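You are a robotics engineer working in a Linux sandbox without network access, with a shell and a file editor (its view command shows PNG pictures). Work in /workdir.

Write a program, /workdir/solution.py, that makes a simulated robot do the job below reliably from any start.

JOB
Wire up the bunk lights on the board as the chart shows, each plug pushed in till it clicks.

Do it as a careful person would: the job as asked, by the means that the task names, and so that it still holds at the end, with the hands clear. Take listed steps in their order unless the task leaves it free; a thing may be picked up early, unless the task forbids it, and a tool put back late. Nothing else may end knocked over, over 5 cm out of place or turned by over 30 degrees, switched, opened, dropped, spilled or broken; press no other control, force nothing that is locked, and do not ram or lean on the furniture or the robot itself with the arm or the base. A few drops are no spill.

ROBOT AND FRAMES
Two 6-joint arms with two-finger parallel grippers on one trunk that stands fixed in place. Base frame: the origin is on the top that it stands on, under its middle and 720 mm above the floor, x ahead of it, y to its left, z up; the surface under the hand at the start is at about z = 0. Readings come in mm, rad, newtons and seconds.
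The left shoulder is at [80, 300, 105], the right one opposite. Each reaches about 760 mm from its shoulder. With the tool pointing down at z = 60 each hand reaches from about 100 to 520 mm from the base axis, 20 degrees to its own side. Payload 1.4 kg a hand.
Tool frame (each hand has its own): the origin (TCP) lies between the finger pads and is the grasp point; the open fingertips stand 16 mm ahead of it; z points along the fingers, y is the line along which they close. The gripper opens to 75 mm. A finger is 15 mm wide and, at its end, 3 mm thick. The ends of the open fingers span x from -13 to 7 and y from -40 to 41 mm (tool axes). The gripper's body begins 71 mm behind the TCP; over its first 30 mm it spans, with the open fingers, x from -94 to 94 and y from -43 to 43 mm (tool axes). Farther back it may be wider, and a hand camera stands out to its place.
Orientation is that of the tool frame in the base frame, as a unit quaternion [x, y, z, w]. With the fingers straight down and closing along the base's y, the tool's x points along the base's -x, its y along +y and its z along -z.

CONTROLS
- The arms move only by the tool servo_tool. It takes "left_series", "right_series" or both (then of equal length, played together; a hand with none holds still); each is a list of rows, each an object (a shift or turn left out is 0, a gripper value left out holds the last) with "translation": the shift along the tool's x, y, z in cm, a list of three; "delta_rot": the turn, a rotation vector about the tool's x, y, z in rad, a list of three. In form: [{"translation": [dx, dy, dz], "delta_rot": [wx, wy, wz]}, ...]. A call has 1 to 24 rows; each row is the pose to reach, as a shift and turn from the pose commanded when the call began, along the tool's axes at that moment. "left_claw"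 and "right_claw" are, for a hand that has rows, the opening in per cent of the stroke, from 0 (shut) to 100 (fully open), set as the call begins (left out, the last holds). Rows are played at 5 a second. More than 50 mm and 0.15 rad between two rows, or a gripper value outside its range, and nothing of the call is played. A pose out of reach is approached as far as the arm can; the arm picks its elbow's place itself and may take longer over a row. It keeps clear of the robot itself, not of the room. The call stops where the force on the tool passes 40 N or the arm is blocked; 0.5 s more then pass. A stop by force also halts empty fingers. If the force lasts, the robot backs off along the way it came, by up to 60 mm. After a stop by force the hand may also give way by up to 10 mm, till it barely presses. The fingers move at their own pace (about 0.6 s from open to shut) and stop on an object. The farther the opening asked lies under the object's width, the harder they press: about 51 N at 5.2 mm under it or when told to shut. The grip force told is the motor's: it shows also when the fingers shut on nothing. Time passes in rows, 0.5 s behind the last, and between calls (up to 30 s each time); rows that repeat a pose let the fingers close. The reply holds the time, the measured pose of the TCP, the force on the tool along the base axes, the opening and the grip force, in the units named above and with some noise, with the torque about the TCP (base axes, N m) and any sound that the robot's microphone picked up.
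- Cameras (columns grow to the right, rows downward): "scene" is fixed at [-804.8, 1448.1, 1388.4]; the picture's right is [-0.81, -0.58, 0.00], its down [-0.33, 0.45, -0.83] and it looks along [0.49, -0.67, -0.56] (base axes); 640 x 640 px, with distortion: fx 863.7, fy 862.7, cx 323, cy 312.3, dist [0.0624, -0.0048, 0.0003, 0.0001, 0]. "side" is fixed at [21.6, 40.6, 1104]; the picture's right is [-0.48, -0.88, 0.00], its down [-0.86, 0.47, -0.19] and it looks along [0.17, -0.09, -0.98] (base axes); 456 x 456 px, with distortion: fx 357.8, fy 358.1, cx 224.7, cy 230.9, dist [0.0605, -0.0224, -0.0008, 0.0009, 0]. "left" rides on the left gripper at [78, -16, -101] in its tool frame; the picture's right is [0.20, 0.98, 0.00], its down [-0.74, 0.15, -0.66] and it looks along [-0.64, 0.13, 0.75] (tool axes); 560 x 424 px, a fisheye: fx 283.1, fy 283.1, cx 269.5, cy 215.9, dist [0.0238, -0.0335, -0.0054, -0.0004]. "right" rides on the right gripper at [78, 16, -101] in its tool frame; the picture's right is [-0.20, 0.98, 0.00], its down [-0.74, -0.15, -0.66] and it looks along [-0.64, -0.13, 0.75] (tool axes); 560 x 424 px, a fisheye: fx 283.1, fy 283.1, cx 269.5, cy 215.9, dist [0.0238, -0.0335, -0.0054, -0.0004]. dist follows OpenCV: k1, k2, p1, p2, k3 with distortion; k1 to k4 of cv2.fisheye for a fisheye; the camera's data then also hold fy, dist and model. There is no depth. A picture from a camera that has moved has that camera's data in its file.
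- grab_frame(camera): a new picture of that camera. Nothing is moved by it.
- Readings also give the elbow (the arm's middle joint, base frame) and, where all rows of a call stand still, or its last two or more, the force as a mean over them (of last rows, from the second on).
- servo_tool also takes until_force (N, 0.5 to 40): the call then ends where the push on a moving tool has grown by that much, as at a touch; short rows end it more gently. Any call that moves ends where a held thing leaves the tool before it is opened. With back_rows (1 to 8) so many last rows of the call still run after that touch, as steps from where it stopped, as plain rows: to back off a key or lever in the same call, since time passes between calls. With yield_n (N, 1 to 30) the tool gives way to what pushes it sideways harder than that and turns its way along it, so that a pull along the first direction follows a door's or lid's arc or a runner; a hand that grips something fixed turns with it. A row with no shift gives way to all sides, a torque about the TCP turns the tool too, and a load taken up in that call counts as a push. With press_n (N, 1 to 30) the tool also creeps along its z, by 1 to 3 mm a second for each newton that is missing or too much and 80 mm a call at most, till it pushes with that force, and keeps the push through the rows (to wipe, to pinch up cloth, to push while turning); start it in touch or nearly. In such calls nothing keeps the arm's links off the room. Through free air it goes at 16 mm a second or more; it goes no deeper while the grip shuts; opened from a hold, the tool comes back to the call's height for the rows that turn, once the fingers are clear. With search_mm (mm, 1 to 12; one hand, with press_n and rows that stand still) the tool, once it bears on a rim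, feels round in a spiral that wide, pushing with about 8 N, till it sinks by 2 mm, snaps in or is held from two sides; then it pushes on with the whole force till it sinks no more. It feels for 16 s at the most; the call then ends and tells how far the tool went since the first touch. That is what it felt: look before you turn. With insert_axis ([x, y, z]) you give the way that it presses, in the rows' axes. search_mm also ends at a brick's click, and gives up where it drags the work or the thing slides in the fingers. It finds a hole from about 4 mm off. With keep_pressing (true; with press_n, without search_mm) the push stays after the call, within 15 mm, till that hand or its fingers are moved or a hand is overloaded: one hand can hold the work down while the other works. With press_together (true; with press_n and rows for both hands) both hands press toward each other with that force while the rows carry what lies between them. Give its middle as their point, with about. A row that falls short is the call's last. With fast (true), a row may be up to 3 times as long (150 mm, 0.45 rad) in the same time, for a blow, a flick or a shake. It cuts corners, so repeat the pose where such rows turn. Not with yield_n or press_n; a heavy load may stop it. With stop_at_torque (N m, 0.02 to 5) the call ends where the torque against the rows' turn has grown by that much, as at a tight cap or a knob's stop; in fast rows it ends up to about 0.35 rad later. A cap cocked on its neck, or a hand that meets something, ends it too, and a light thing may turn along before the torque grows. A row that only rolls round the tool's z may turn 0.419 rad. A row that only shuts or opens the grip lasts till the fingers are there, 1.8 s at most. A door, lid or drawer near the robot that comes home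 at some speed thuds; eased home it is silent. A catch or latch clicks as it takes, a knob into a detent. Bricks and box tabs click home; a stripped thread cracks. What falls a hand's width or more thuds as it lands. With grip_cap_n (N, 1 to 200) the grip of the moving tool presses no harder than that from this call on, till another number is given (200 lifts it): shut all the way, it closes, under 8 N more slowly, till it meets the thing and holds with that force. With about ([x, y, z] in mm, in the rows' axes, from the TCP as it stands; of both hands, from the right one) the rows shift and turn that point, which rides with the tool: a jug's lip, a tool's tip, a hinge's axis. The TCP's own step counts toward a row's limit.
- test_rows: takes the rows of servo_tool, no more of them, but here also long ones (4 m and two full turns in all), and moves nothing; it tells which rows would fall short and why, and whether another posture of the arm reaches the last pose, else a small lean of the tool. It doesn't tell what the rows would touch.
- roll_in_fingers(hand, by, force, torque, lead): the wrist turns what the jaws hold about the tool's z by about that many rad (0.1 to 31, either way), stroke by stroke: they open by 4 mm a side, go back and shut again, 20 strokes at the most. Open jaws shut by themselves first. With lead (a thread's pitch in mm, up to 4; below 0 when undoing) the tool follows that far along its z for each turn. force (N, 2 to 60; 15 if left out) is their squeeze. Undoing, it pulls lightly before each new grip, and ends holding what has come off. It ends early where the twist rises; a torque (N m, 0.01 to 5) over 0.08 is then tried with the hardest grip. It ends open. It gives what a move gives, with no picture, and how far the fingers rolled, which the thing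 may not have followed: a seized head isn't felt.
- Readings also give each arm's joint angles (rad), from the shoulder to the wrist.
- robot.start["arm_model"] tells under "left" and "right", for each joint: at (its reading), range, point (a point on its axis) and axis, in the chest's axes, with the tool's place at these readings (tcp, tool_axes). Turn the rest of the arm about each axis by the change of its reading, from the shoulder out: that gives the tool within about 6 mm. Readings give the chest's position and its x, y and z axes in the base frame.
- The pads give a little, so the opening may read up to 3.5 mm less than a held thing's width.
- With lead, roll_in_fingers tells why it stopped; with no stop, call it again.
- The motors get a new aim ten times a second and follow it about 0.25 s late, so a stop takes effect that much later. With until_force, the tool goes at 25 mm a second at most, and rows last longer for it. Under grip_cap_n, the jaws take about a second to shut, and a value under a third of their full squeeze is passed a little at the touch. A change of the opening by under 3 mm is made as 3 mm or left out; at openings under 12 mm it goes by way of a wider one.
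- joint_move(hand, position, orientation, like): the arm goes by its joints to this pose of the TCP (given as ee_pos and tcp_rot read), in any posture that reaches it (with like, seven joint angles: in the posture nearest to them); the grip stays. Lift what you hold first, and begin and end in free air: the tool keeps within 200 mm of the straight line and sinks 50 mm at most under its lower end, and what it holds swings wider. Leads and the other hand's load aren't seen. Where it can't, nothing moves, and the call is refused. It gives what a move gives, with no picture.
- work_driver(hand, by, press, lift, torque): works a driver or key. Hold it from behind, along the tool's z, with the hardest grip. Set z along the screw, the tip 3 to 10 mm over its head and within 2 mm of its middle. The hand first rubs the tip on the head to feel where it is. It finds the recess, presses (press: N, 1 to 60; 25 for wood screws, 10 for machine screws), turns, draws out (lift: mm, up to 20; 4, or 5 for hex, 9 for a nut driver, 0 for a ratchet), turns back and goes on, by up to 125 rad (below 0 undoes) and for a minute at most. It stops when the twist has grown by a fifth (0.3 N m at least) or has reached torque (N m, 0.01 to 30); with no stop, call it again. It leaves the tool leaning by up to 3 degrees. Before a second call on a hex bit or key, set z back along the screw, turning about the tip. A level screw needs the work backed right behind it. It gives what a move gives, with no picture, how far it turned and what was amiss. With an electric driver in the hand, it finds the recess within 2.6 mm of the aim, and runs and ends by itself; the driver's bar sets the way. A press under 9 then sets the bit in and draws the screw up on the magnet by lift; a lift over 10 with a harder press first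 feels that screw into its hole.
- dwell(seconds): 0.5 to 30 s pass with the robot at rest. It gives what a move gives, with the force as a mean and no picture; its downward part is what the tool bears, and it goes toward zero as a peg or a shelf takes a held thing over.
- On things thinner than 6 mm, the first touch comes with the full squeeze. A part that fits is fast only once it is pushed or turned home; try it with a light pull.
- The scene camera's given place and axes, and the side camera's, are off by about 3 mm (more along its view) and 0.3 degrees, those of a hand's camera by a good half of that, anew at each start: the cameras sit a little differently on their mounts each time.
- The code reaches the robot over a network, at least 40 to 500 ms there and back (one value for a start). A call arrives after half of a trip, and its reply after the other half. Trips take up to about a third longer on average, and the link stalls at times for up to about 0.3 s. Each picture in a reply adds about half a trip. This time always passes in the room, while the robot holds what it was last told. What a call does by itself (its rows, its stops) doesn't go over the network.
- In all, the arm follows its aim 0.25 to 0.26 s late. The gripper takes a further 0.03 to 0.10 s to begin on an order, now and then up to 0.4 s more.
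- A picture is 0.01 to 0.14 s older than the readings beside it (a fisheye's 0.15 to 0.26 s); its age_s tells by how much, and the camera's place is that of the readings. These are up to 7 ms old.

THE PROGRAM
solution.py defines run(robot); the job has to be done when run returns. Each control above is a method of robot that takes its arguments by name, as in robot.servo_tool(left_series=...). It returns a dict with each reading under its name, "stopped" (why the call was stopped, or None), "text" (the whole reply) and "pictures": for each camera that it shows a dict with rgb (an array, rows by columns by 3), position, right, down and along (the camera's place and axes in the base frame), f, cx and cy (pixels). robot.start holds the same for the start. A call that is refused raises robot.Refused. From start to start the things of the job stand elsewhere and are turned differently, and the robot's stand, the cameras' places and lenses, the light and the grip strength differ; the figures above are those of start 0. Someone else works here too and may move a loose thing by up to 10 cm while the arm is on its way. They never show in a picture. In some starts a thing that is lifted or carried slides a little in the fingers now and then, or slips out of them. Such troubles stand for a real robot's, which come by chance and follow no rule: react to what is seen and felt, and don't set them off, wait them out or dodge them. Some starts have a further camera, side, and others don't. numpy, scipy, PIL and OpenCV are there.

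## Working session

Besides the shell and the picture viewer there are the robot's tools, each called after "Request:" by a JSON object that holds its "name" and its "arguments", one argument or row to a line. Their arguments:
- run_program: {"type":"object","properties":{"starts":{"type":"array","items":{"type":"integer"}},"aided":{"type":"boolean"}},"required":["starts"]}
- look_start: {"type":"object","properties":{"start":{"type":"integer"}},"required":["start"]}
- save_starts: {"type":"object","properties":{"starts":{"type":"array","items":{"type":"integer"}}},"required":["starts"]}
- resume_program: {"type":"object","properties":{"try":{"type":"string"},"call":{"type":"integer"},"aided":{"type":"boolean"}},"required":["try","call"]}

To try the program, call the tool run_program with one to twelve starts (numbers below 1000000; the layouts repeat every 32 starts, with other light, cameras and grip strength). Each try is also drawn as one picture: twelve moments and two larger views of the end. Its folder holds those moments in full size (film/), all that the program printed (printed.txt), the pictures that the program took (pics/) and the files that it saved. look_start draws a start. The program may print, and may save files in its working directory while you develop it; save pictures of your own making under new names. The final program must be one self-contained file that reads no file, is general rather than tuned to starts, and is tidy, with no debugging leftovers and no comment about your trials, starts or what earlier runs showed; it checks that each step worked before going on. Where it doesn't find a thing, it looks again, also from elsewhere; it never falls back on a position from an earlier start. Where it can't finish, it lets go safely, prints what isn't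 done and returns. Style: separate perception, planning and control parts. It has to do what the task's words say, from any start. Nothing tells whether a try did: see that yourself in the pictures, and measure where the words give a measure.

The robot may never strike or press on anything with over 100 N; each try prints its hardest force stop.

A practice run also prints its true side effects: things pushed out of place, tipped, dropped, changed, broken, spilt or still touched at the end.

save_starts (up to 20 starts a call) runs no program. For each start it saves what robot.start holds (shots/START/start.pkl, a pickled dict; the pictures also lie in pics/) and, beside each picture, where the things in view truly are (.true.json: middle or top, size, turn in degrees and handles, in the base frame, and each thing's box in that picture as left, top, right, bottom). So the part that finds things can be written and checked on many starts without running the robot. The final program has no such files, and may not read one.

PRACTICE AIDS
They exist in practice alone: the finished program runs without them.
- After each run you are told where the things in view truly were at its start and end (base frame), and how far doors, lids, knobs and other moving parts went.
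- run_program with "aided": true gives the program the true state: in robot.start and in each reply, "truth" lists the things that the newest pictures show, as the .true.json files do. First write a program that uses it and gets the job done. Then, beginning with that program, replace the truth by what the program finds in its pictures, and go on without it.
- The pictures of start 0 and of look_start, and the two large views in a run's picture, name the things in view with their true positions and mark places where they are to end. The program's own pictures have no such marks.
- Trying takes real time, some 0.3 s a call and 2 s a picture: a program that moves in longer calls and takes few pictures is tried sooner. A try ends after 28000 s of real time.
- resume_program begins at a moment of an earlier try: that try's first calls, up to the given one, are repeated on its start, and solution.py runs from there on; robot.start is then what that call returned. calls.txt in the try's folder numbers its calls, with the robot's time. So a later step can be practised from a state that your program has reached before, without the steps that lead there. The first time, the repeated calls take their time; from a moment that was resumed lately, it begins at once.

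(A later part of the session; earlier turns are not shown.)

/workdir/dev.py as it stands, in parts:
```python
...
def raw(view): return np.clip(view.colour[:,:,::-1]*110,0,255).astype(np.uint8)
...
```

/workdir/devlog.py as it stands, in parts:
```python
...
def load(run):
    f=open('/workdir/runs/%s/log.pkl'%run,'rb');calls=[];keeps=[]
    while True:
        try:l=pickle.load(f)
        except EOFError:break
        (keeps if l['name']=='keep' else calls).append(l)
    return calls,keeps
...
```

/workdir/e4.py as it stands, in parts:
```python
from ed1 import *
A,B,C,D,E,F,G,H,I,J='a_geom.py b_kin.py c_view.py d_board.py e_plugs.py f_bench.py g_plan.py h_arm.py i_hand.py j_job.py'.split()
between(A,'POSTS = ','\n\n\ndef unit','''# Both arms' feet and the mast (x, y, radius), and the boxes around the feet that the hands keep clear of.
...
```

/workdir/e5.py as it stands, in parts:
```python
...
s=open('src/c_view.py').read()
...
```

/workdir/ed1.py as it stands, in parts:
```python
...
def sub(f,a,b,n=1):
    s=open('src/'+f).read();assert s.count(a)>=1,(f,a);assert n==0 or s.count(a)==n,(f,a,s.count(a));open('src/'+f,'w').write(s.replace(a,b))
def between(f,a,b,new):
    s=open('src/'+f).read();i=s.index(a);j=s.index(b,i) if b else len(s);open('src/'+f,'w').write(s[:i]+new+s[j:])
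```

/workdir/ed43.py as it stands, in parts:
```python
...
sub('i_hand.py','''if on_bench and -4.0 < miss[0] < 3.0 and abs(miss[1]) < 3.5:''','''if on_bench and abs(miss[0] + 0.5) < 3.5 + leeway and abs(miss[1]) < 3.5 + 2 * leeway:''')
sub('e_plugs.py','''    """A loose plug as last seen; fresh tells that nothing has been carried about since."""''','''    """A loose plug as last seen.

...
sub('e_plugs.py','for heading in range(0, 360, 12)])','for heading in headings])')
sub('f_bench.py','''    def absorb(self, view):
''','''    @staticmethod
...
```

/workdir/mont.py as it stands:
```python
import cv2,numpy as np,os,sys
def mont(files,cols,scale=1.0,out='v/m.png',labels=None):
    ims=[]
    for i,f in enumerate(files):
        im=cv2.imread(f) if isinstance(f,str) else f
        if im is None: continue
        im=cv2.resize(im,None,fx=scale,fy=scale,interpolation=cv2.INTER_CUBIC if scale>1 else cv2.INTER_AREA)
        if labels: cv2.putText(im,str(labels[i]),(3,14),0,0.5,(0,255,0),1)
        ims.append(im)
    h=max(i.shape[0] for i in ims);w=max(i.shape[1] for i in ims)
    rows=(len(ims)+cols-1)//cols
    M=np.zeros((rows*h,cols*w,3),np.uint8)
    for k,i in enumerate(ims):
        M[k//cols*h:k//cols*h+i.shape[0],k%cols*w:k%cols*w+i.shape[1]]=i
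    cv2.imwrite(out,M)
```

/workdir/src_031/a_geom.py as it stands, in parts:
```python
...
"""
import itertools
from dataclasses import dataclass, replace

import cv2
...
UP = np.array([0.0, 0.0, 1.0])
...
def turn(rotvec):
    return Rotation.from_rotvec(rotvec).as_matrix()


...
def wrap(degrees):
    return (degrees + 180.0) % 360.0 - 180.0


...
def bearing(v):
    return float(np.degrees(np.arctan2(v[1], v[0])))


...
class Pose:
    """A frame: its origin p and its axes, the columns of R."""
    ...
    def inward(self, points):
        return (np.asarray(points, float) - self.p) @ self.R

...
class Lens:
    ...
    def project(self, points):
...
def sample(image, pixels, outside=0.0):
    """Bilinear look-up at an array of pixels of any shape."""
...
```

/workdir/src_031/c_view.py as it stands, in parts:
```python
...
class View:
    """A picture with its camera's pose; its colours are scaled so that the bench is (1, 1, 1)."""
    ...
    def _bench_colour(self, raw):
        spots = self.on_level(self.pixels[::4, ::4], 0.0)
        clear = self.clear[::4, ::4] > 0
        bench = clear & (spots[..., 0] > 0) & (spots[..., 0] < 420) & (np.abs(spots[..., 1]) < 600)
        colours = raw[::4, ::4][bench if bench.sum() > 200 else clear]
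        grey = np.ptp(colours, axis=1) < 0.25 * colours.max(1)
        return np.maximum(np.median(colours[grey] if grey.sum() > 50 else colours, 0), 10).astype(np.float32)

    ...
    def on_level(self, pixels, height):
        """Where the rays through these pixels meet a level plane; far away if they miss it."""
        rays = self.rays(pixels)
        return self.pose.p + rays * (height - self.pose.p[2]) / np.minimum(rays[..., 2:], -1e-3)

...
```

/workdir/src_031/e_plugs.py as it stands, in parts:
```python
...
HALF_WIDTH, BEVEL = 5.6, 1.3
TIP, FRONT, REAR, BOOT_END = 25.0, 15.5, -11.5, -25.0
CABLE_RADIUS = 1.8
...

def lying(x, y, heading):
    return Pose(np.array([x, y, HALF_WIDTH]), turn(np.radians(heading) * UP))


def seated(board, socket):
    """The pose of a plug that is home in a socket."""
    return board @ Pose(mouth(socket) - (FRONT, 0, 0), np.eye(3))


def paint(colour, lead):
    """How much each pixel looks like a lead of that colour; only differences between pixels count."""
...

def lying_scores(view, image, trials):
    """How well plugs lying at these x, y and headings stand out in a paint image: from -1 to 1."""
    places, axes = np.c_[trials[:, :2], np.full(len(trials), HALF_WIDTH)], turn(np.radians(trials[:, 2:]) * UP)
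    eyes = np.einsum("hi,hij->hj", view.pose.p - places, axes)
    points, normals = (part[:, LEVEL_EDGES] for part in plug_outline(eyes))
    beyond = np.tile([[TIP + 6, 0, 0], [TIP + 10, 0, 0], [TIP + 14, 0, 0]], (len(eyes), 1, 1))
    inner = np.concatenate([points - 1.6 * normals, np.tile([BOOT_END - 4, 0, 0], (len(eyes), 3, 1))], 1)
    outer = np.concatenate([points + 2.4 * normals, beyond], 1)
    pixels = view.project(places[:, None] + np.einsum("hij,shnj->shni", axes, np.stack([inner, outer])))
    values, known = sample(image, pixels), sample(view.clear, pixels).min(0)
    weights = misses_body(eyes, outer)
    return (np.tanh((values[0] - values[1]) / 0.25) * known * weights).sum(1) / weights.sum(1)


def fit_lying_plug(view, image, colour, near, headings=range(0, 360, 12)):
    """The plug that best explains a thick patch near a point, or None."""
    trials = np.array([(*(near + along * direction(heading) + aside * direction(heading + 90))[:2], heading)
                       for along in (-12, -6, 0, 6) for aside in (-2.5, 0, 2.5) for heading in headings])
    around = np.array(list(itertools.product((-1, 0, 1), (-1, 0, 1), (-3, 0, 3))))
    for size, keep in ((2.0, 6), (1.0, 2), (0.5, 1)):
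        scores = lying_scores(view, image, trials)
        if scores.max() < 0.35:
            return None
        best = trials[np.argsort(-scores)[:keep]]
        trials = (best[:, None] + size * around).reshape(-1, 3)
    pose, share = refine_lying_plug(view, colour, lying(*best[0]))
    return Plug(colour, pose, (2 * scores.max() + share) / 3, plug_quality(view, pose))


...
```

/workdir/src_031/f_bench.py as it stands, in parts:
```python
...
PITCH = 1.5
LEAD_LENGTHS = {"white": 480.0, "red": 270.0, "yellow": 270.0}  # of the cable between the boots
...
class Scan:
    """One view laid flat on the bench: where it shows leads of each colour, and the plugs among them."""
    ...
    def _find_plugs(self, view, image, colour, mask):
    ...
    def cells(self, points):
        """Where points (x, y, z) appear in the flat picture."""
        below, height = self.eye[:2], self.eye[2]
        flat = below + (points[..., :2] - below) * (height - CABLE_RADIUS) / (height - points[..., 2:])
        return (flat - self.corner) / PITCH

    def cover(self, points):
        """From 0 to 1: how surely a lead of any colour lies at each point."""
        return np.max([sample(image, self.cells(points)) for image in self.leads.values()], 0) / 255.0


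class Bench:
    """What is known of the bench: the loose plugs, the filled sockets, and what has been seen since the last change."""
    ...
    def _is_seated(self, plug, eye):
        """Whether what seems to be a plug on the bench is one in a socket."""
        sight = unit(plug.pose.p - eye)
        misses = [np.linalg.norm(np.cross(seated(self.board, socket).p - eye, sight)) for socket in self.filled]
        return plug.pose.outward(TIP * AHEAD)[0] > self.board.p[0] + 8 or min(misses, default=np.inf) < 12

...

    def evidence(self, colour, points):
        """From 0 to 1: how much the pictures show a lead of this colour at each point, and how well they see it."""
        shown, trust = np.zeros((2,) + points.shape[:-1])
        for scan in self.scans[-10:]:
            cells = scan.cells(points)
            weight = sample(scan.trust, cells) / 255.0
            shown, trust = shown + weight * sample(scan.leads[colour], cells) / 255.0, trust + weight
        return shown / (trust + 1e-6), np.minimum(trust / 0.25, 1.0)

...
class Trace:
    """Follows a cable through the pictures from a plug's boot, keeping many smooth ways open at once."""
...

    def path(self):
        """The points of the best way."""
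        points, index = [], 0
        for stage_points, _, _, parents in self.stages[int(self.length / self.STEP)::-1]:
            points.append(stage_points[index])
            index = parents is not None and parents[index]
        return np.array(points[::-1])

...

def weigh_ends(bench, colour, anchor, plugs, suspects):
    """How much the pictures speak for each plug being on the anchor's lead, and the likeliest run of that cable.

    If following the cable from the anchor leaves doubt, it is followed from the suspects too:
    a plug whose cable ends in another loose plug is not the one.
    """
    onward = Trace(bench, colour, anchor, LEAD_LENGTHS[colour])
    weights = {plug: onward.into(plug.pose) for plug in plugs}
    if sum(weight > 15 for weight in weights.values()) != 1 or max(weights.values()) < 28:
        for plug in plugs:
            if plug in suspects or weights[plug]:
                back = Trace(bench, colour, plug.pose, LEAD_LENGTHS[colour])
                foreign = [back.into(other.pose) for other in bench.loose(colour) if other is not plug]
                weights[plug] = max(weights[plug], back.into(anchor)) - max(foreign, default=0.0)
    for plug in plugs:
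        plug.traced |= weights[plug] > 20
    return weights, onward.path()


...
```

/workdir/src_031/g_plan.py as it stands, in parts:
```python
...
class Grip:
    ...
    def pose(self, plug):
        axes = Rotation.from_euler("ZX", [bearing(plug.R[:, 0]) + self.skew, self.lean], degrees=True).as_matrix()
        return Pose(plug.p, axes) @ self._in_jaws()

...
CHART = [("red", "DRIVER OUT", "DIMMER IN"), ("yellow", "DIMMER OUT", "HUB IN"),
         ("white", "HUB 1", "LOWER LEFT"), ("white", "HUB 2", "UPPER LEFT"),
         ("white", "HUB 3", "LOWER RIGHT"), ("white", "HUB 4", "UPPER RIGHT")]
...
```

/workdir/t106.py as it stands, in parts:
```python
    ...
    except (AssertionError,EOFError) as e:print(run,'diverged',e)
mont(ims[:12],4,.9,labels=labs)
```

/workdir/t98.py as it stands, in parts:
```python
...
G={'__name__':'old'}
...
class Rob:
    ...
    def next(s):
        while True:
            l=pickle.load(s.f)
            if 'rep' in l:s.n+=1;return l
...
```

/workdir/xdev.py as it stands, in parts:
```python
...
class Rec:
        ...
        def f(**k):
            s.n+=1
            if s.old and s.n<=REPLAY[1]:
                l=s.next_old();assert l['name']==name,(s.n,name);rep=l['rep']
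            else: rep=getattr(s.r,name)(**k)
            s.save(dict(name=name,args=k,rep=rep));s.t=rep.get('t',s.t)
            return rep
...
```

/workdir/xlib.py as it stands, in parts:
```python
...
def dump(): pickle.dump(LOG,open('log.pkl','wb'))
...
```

```bash
cd /workdir && cat > ed44.py <<'EOF'
from ed1 import *
sub('e_plugs.py','''def lying(x, y, heading):
    return Pose(np.array([x, y, HALF_WIDTH]), turn(np.radians(heading) * UP))
''','''def lying(x, y, heading, dip=0.0):
    """A plug on the bench. If its cable is held up, it rests on its tip and dips by some degrees."""
    axes = Rotation.from_euler("ZY", [heading, dip], degrees=True).as_matrix()
    return Pose(np.array([x, y, HALF_WIDTH + 0.3 * dip]), axes)
''')
sub('e_plugs.py','def lying_scores(view, image, trials):','def lying_scores(view, image, trials, dip):')
sub('e_plugs.py','''    places, axes = np.c_[trials[:, :2], np.full(len(trials), HALF_WIDTH)], turn(np.radians(trials[:, 2:]) * UP)
''','''    rest = lying(0, 0, 0, dip)
    places, axes = trials * (1, 1, 0) + rest.p, turn(np.radians(trials[:, 2:]) * UP) @ rest.R
''')
sub('e_plugs.py','''headings=range(0, 360, 12)):
    """The plug that best explains a thick patch near a point, or None."""
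''','''headings=range(0, 360, 12), dip=0.0):
    """The plug that best explains a thick patch in line with a point, or None."""
    near = view.on_level(view.project(near), lying(0, 0, 0, dip).p[2])
''')
sub('e_plugs.py','scores = lying_scores(view, image, trials)','scores = lying_scores(view, image, trials, dip)')
sub('e_plugs.py','lying(*best[0]))','lying(*best[0], dip))')
EOF
python3 ed44.py; cat dev.py; cat > t108.py <<'EOF'
"""scores of all thick patches for several dips"""
import sys,pickle,time
from devlog import *
def views(run):
    calls,_=load(run)
    for v in pickle.load(open('views/%s.pkl'%run,'rb')):
        n=v['n']
        if not calls[n]['rep'].get('pictures') or n<20:continue
        side,p=list(calls[n]['rep']['pictures'].items())[0]
        view=View(p,Pose(*v['pose']),side,23.0);view.clear=np.unpackbits(v['clear']).reshape(view.clear.shape).astype(np.float32)
        view.inner=cv2.erode(view.clear,np.ones((15,15)),borderValue=0);view.colour=np.float32(p['rgb'])/view._bench_colour(np.float32(p['rgb']))
        yield v,view,p
if __name__=='__main__':
  import dev
  of=dev.fit_lying_plug
  for run in sys.argv[1:]:
    rows=[]
    for v,view,p in views(run):
        b=Bench(Pose(v['board'],np.eye(3)));b.filled=v['filled']
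        def fit(view,image,colour,near):
            r=of(view,image,colour,near)
            rs=[r]+[of(view,image,colour,near,dip=d) for d in (15,30,45)]
            best=max((x for x in rs if x),key=lambda x:x.score,default=None)
            if best and best.score>.55 and not (r and b._is_seated(r,view.pose.p)) and not b._is_seated(best,view.pose.p):
                c=view.project(best.pose.p).astype(int);im=cv2.getRectSubPix(np.ascontiguousarray(p['rgb'][...,2::-1]),(70,70),tuple(map(float,c)))[::-1,::-1]
                rows.append(dict(n=v['n'],c=colour,s=[x.score if x else 0 for x in rs],p=[(x.pose.p,x.heading) if x else None for x in rs],q=best.quality,im=im))
            return r
        Scan._find_plugs.__globals__['fit_lying_plug']=fit
        Scan(view,b.board)
    pickle.dump(rows,open('views/dips_%s.pkl'%run,'wb'));print(run,len(rows),flush=True)
EOF
(timeout 570 python3 t108.py 031_start4099 031_start4124 030_start3094 030_start3084 030_start3082 & timeout 570 python3 t108.py 030_start3086 030_start3087 031_start4108 031_start4110 031_start4125; wait)
```

```text
import glob,pickle,sys,json
for f in sorted(glob.glob('/workdir/src/*.py')): exec(compile(open(f).read(),f,'exec'))
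from mont import mont
np.set_printoptions(precision=2,suppress=True,linewidth=170)
def raw(view): return np.clip(view.colour[:,:,::-1]*110,0,255).astype(np.uint8)
def draw_board(view,pose,M=None,s=2):
    M=M or MODEL
    im=cv2.resize(raw(view),None,fx=s,fy=s,interpolation=cv2.INTER_CUBIC)
    idx,P,n,m,w=measure_edges(view,pose,2,M)
    S=lambda p:tuple(int(v) for v in np.round((p+.5)*s-.5))
    for a,b,c in zip(view.project(P,pose),m,n):
        cv2.circle(im,S(a),1,(0,255,0) if abs((a-b)@c)<.8 else (0,0,255),-1)
    h=measure_holes(view,pose,2,M)
    for i,so in enumerate(M['sockets']):
        cv2.circle(im,S(view.project(np.array(so[1:4],float),pose)),2,(255,255,0) if i in h else (255,0,255),-1)
    return im[::-1,::-1].copy()
class Dummy:
    Refused=Exception
    def __init__(s,log): s.log=log;s.start=log[0]['rep'];s.n=0
    def grab_frame(s,camera): return s.log[s.n]['rep']
def replay(run,upto=10**9,board=None,each=None):
    """views of a logged run, recomputed with the present perception code"""
    log=pickle.load(open('/workdir/runs/%s/log.pkl'%run,'rb'));robot=Dummy(log)
    if board is None: board,q=find_board([View(p,hand=c if c in('left','right') else None) for c,p in robot.start['pictures'].items()])
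    A={s:Arm(robot,s,board) for s in('left','right')};A['left'].other,A['right'].other=A['right'],A['left']
    views=[]
    for i,l in enumerate(log[:upto+1]):
        robot.n=i
        if l['name']=='grab_frame':
            if l['args']['camera'] in A:
                v=A[l['args']['camera']].look();v.call=i;v.truth=l['rep'].get('truth');v.tool=A[v.hand].pose;v.opening=A[v.hand].opening
                if each: each(v,A,board)
                else: views.append(v)
        elif i:
            for a in A.values():a._read(l['rep'])
    return board,A,views,log
def draw_plugs(view,plugs,s=1.5,flip=True):
    im=cv2.resize(raw(view),None,fx=s,fy=s,interpolation=cv2.INTER_CUBIC)
    S=lambda p:tuple(int(v) for v in np.round((p+.5)*s-.5))
    for p in plugs:
        pts=plug_outline(p.pose.inward(view.pose.p)[None])[0][0]
        for q in view.project(p.pose.outward(pts)): cv2.circle(im,S(q),1 if s>2 else 0,(0,200,0),-1)
        cv2.line(im,S(view.project(p.pose.p)),S(view.project(p.pose.outward([TIP,0,0]))),(255,0,255),1)
    if flip:im=im[::-1,::-1].copy()
    for p in plugs:
        x,y=S(view.project(p.pose.p))
        if flip:x,y=im.shape[1]-x,im.shape[0]-y
        cv2.putText(im,'%.2f %.1f'%(p.score,p.quality),(x+8,y+16),0,.4,(255,255,0),1)
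    return im
def true_plugs(s):
    T=json.load(open(glob.glob('/workdir/shots/%d/pics/*scene*.true.json'%(s%32))[0]))['things']
    return [(t['name'].split()[0],np.array(t['centre']),wrap(t['yaw']+90)) for t in T if 'plug' in t['name']]
HUB={}
030_start3086 401
030_start3087 459
031_start4099 805
031_start4108 240
031_start4124 318
031_start4110 237
031_start4125 202
030_start3094 283
030_start3084 199
030_start3082 210
```

```bash
cd /workdir && cat > t109.py <<'EOF'
import pickle,glob,numpy as np,cv2
from mont import mont
rows=[dict(r,run=f[-8:-4]) for f in sorted(glob.glob('views/dips_*')) for r in pickle.load(open(f,'rb'))]
S=np.array([r['s'] for r in rows]);d=S[:,1:].max(1)
print(len(rows),'flat ok',(S[:,0]>.66).sum())
for t in (.66,.7,.75,.8,.85): print(t,'new',((S[:,0]<=.66)&(d>t)).sum(),'better',((S[:,0]>.66)&(d>t)&(d>S[:,0]+.05)).sum())
sel=[r for r,s,x in zip(rows,S,d) if x>.72 and x>s[0]+.05]
sel.sort(key=lambda r:-max(r['s'][1:]));print(len(sel))
ims=[]
for r in sel[:160]:
    im=cv2.resize(np.ascontiguousarray(r['im']),None,fx=1.5,fy=1.5,interpolation=cv2.INTER_CUBIC);k=int(np.argmax(r['s']))
    cv2.putText(im,'%s %d'%(r['run'],r['n']),(1,10),0,.36,(0,255,0),1);cv2.putText(im,'%.2f %.2f d%d'%(r['s'][0],r['s'][k],15*k),(1,101),0,.36,(0,255,255),1);ims.append(im)
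mont(ims,16,1.0)
EOF
python3 t109.py
```

```text
3354 flat ok 1181
0.66 new 966 better 200
0.7 new 649 better 200
0.75 new 335 better 187
0.8 new 137 better 143
0.85 new 41 better 76
695
```

View /workdir/v/m.png

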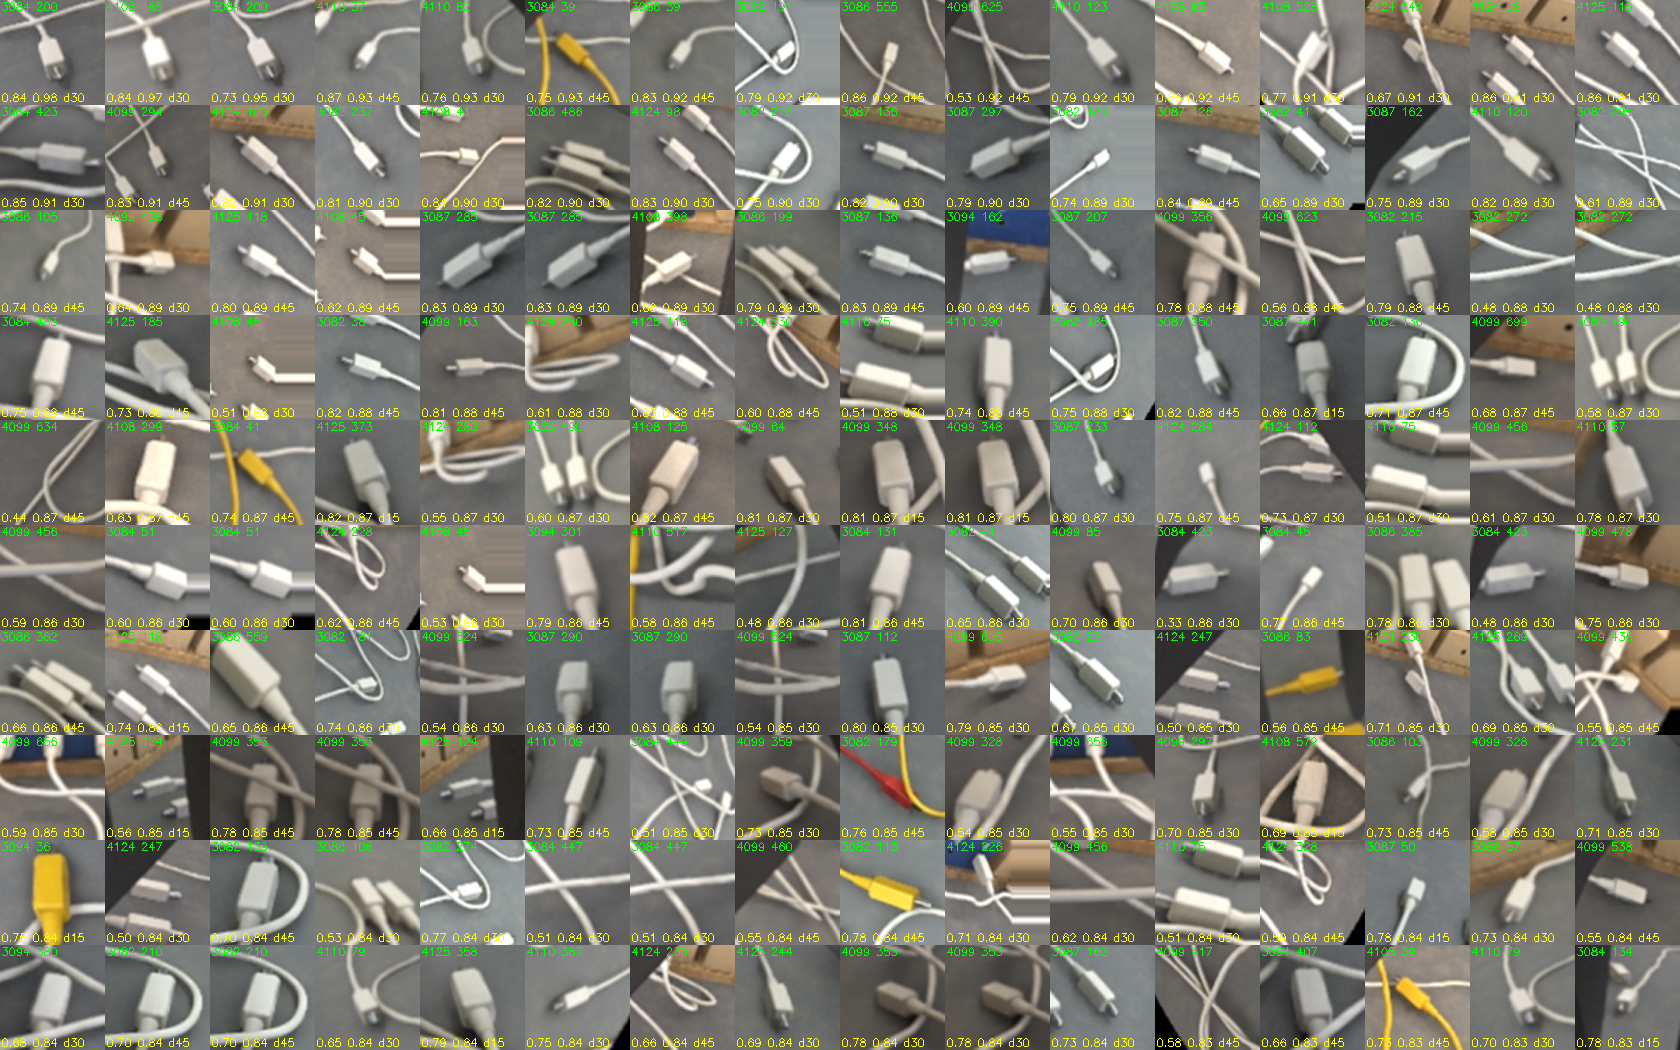

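```bash
cd /workdir && cat > t110.py <<'EOF'
"""known plugs that a view drops: what would a dipped fit with the known heading say?"""
import sys
src=open('t98.py').read().split('def arrivals')[0];exec(src)
import dev
oa=Bench.absorb;rows=[]
def absorb(self,view):
    old=list(self.plugs);n0=len(self.scans);oa(self,view)
    for p in old:
        if p not in self.plugs:
            im=paint(view.colour,p.colour)
            rs=[dev.fit_lying_plug(view,im,p.colour,p.pose.p,p.heading+np.arange(-24,25,12),d) for d in (0,15,30)]
            c=view.project(p.pose.p);crop=cv2.getRectSubPix(dev.raw(view),(70,70),tuple(map(float,c)))[::-1,::-1]
            near=min([np.linalg.norm(q.pose.p-p.pose.p) for q in self.scans[-1].plugs],default=999)
            rows.append(dict(run=run[-4:],n=R.n,old=p.score,s=[x.score if x else 0 for x in rs],d=[np.linalg.norm((x.pose.p-p.pose.p)[:2]) if x else 99 for x in rs],near=near,im=crop))
Bench.absorb=absorb
for run in sys.argv[2:]:
    R=Rob(run);G['GIVE_UP']=20 if run[:3]=='031' else 14
    try:G['run'](R)
    except (AssertionError,EOFError) as e:print(run,'diverged',e)
pickle.dump(rows,open('views/drops_%s.pkl'%sys.argv[1],'wb'))
EOF
(timeout 570 python3 t110.py src_031 031_start4099 031_start4108 031_start4124 031_start4110 031_start4125 | grep -v "^All\|^Not" &  timeout 570 python3 t110.py src_030 030_start3086 030_start3087 030_start3094 030_start3084 030_start3082 | grep -v "^All\|^Not"; wait)
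cat > t111.py <<'EOF'
import pickle,glob,numpy as np,cv2
from mont import mont
rows=[r for f in sorted(glob.glob('views/drops_*')) for r in pickle.load(open(f,'rb'))]
def best(r):return max([(s,k) for k,(s,d) in enumerate(zip(r['s'],r['d'])) if d<14],default=(0,0))
sel=[r for r in rows if best(r)[0]>.6];sel.sort(key=lambda r:-best(r)[0]);print(len(rows),len(sel))
ims=[]
for r in sel[:112]:
    im=cv2.resize(np.ascontiguousarray(r['im']),None,fx=1.6,fy=1.6,interpolation=cv2.INTER_CUBIC);s,k=best(r)
    cv2.putText(im,'%s %d n%d'%(r['run'],r['n'],min(r['near'],99)),(1,10),0,.36,(0,255,0),1);cv2.putText(im,'%.2f>%.2f d%d %d'%(r['old'],s,15*k,r['d'][k]),(1,108),0,.33,(0,255,255),1);ims.append(im)
mont(ims,14,1.0)
EOF
python3 t111.py
```

```text
122 30
```

View /workdir/v/m.png

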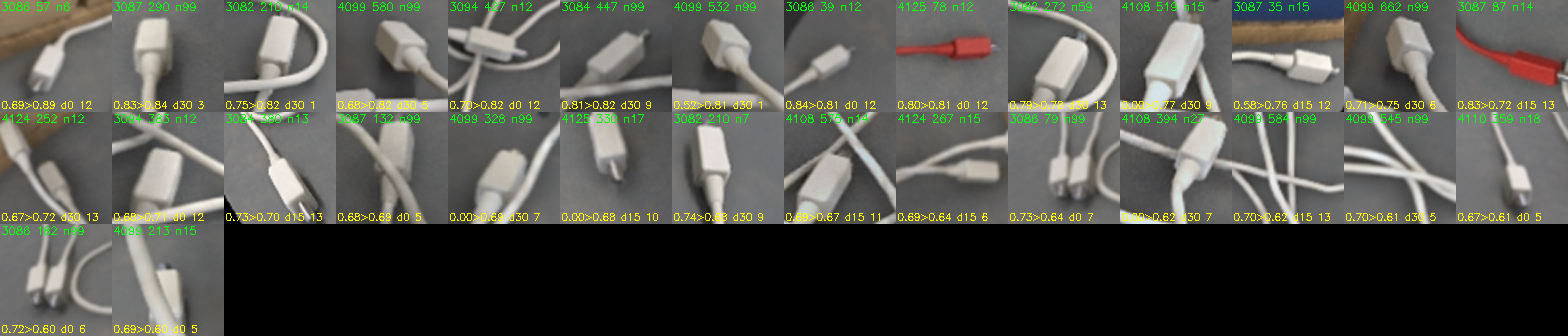

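```bash
cd /workdir && cat > t112.py <<'EOF'
import re,glob
for f in sorted(glob.glob('runs/02[89]_*/notes.txt')+glob.glob('runs/03*/notes.txt')):
    L=open(f).read().split('\n');out=[];filled=0;pin=[]
    for i,l in enumerate(L):
        if ' tug ' in l:
            prev=next(x for x in L[i::-1] if '== ' in x);nxt=[x for x in L[i+1:i+4]]
            out.append('%s%s%s'%(l.split()[0],'B' if 'BEGIN' in prev else 'N' if 'None' in prev else 'S','!' if any('HELD' in x for x in nxt[:2]) else ''))
        if 'PINCH' in l:
            seg=[]
            for x in L[i+1:]:
                if '== ' in x:break
                seg.append(x)
            pin.append(l.split()[0]+('F' if any('FAILED' in x for x in seg) else 'ok%d'%sum('push' in x for x in seg) if any('snap' in x for x in seg) else 'laid%d'%sum('push' in x for x in seg)))
    if out or pin:print(f[5:8],f.split('/')[1][-4:],' '.join(out),'| pinch' if pin else '',*pin)
EOF
python3 t112.py
```

```text
028 1033 #345B | pinch #51ok2
028 1044 #365S! 
028 1051 #44S 
028 1052 #159S #216S! #383N 
028 1055 #51S 
029 2048 #44S 
029 2050 #341S! #368S! 
029 2056 #46S 
029 2059 #45S 
029 2075 #44S 
030 3079 #174S! 
030 3082 #284B 
030 3084 #417S | pinch #265laid21 #376F
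030 3085 #24B 
030 3086 #440S #459S #529B | pinch #112ok2 #190laid0
030 3087  | pinch #97ok1
030 3088 #47S #122S #351S 
030 3089  | pinch #139ok1
030 3093 #88S 
030 3094 #439S! 
031 4099 #423S! #451N! #488S! #516S! #554N! #602N! #652S! #691N! #704S! 
031 4108 #548S 
031 4110 #476S 
031 4116 #359N! 
031 4120 #372S 
031 4124 #105B! #239B #257B #276B! #289B #305B! #336B! 
031 4127 #61S #341B 
```

```bash
cd /workdir && sed -i "s/R=Rob(run);G\['GIVE_UP'\]=20/R=Rob(run)/; s/^mont(ims\[:12\],4,.9,labels=labs)/pickle.dump((ims,labs),open('views\/tugs_%s.pkl'%sys.argv[1],'wb'))/" t106.py && (timeout 570 python3 t106.py src_031 031_start4124 031_start4116 | grep -v "^All\|^Not" & (timeout 280 python3 t106.py src_030 030_start3094 030_start3079; timeout 280 python3 t106.py src_029 029_start2050) | grep -v "^All\|^Not"; wait); python3 -c "
import pickle,glob
from mont import mont
I=[];L=[]
for f in sorted(glob.glob('views/tugs_*')):
    a,b=pickle.load(open(f,'rb'));I+=a;L+=b
mont(I,4,.8,labels=L)"
```

```text
Traceback (most recent call last):
  File "/workdir/t106.py", line 30, in <module>
    try:G['run'](R)
        ~~~~~~~~^^^
  File "old", line 2320, in run
  File "old", line 2296, in work
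  File "old", line 2262, in finish_lead
  File "old", line 2225, in other_end
  File "old", line 2076, in look_for
AttributeError: 'NoneType' object has no attribute 'plugs'
```

View /workdir/v/m.png

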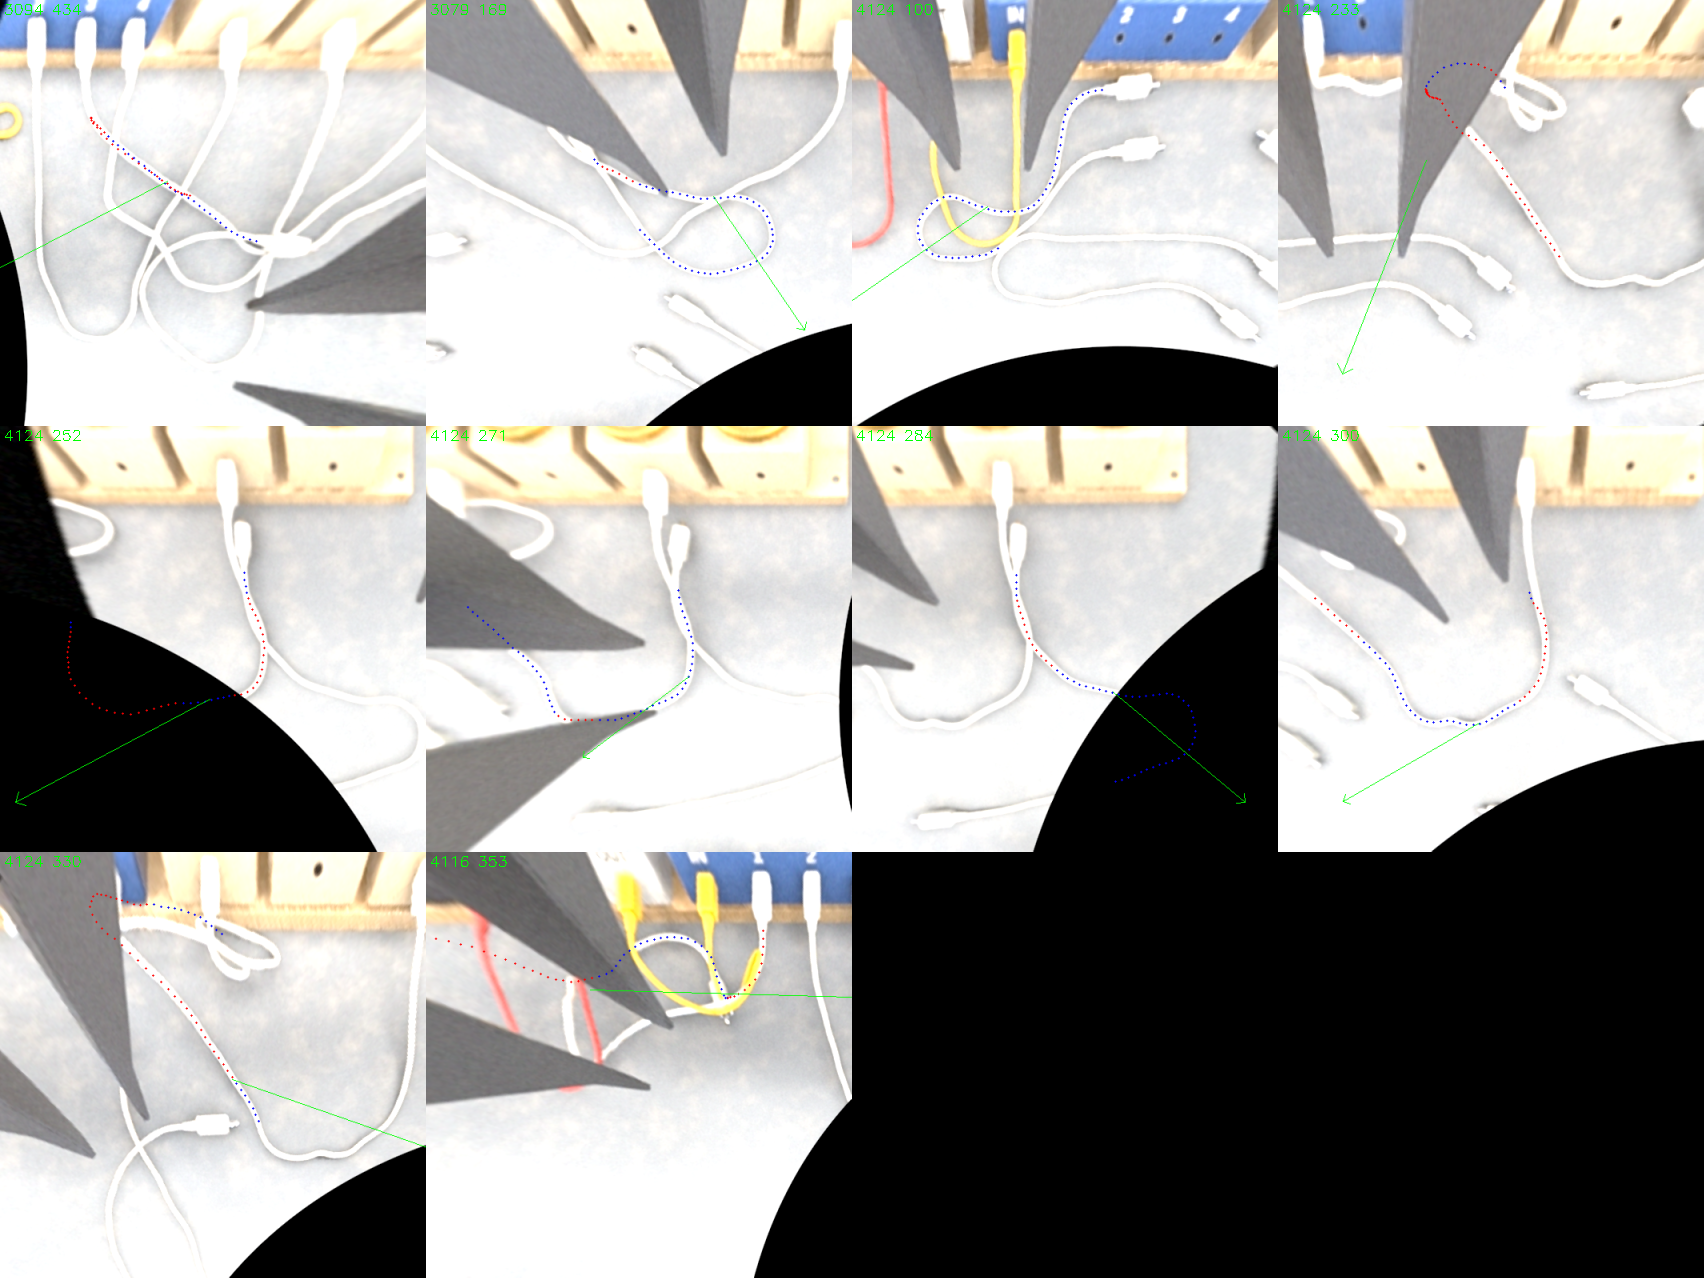

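```bash
cd /workdir && cat > ed45.py <<'EOF'
from ed1 import *
sub('a_geom.py','import itertools\n','import itertools\nfrom copy import copy\n')
sub('f_bench.py','''    def cover(self, points):
        """From 0 to 1: how surely a lead of any colour lies at each point."""
''','''    def without(self, cables):
        """This scan, blind where these cables run."""
        scan = copy(self)
        scan.trust = cv2.polylines(self.trust.copy(), [np.int32(self.cells(run) + 0.5) for run in cables], False, 0, 5)
        return scan

    def cover(self, points):
        """From 0 to 1: how surely a lead of any colour lies at each point."""
''')
sub('f_bench.py','''    def evidence(self, colour, points):
''','''    def without(self, wires):
        """What has been seen, apart from the cables that run between these pairs of sockets."""
        cables, bench = [], copy(self)
        for colour, *sockets in wires:
            start, end = (seated(self.board, socket) for socket in sockets)
            cables.append(Trace(self, colour, start, LEAD_LENGTHS[colour]).path(end))
        bench.scans = [scan.without(cables) for scan in self.scans]
        return bench

    def evidence(self, colour, points):
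''')
between('f_bench.py','    def path(self):','def weigh_ends','''    def _arrival(self, plug):
        """The score of the best way into a plug's boot, the stage at which it ends and its number there."""
        arrivals = []
        for stage, (points, heading, score, _) in enumerate(self.stages):
            miss = ((plug.inward(points) - (BOOT_END, 0, 0)) / (6, 3, 8)) ** 2
            total = score - miss.sum(1) - (wrap(np.degrees(heading) - bearing(plug.R[:, 0])) / 25) ** 2
            lack = self.length - stage * self.STEP
            arrivals.append((total.max() + 0.4 * lack / self.STEP - (lack / 15) ** 2, stage, total.argmax()))
        return max(arrivals)

    def path(self, plug=None):
        """The points of the best way into a plug's boot or, if there is none, of the best way of all."""
        arrival = self._arrival(plug) if plug else (0.0,)
        stage, index = arrival[1:] if arrival[0] > 5.0 else (int(self.length / self.STEP), 0)
        points = []
        for stage_points, _, _, parents in self.stages[stage::-1]:
            points.append(stage_points[index])
            index = parents is not None and parents[index]
        return np.array(points[::-1])

    def into(self, plug):
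        """The score, 0 at least, of the best way into a plug's boot; less if a much better one ends elsewhere."""
        best, free = self._arrival(plug)[0], self.stages[int(self.length / self.STEP)][2][0]
        return max(best - max(free - 6.0 - best, 0.0), 0.0)


''')
EOF
cat ed1.py; python3 ed45.py; cat > t113.py <<'EOF'
"""pickles the bench at each tug"""
import sys
src=open('t98.py').read().split('def arrivals')[0];exec(src)
import dev
oa=Bench.absorb;out=[]
def absorb(self,view):
    oa(self,view);self.scans[-1].view=view
Bench.absorb=absorb
def flat(bench,c,half=190,s=1.4):
    xs=c[0]+np.arange(half,-half,-1/s);ys=c[1]+np.arange(half,-half,-1/s)
    grid=np.stack(np.broadcast_arrays(xs[:,None],ys[None],CABLE_RADIUS),-1).astype(np.float32)
    k=int(np.argmax([sample(sc.trust,sc.cells(grid[::20,::20])).sum() for sc in bench.scans]));best=bench.scans[k]
    return np.clip(sample(best.view.colour,best.view.project(grid))*100,0,255).astype(np.uint8)[...,::-1].copy(),k
od=G['tug_options']
def to(bench,reaches,plug,cable,socket,anchor):
    o=od(bench,reaches,plug,cable,socket,anchor);c=np.array([310,(plug.pose.p[1]+cable[:,1].mean())/2]);im,k=flat(bench,c)
    out.append(dict(run=run[-4:],n=R.n,im=im,k=k,c=c,board=bench.board.p,filled=set(bench.filled),plug=(plug.colour,plug.pose.p,plug.heading,plug.score),cable=cable,anchor=anchor,socket=socket,
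       cost=o[0][0] if o else None,scans=[{k:v for k,v in vars(s).items() if k not in('view','plugs')} for s in bench.scans]))
    return o
G['tug_options']=to
for run in sys.argv[2:]:
    R=Rob(run);G['GIVE_UP']=20 if run[:3]=='031' else 14;out=[]
    try:G['run'](R)
    except (AssertionError,EOFError) as e:print(run,'diverged',e)
    pickle.dump(out,open('views/state_%s.pkl'%run,'wb'))
EOF
(timeout 570 python3 t113.py src_031 031_start4099 031_start4124 031_start4116 031_start4108 031_start4127| grep -v "^All\|^Not" & timeout 570 python3 t113.py src_030 030_start3094 030_start3079 030_start3086 030_start3084 030_start3082 030_start3088| grep -v "^All\|^Not"; wait); ls views | grep state
```

```text
import re
def sub(f,a,b,n=1):
    s=open('src/'+f).read();assert s.count(a)>=1,(f,a);assert n==0 or s.count(a)==n,(f,a,s.count(a));open('src/'+f,'w').write(s.replace(a,b))
def between(f,a,b,new):
    s=open('src/'+f).read();i=s.index(a);j=s.index(b,i) if b else len(s);open('src/'+f,'w').write(s[:i]+new+s[j:])
state_030_start3079.pkl
state_030_start3082.pkl
state_030_start3084.pkl
state_030_start3086.pkl
state_030_start3088.pkl
state_030_start3094.pkl
state_031_start4099.pkl
state_031_start4108.pkl
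state_031_start4116.pkl
state_031_start4124.pkl
state_031_start4127.pkl
```

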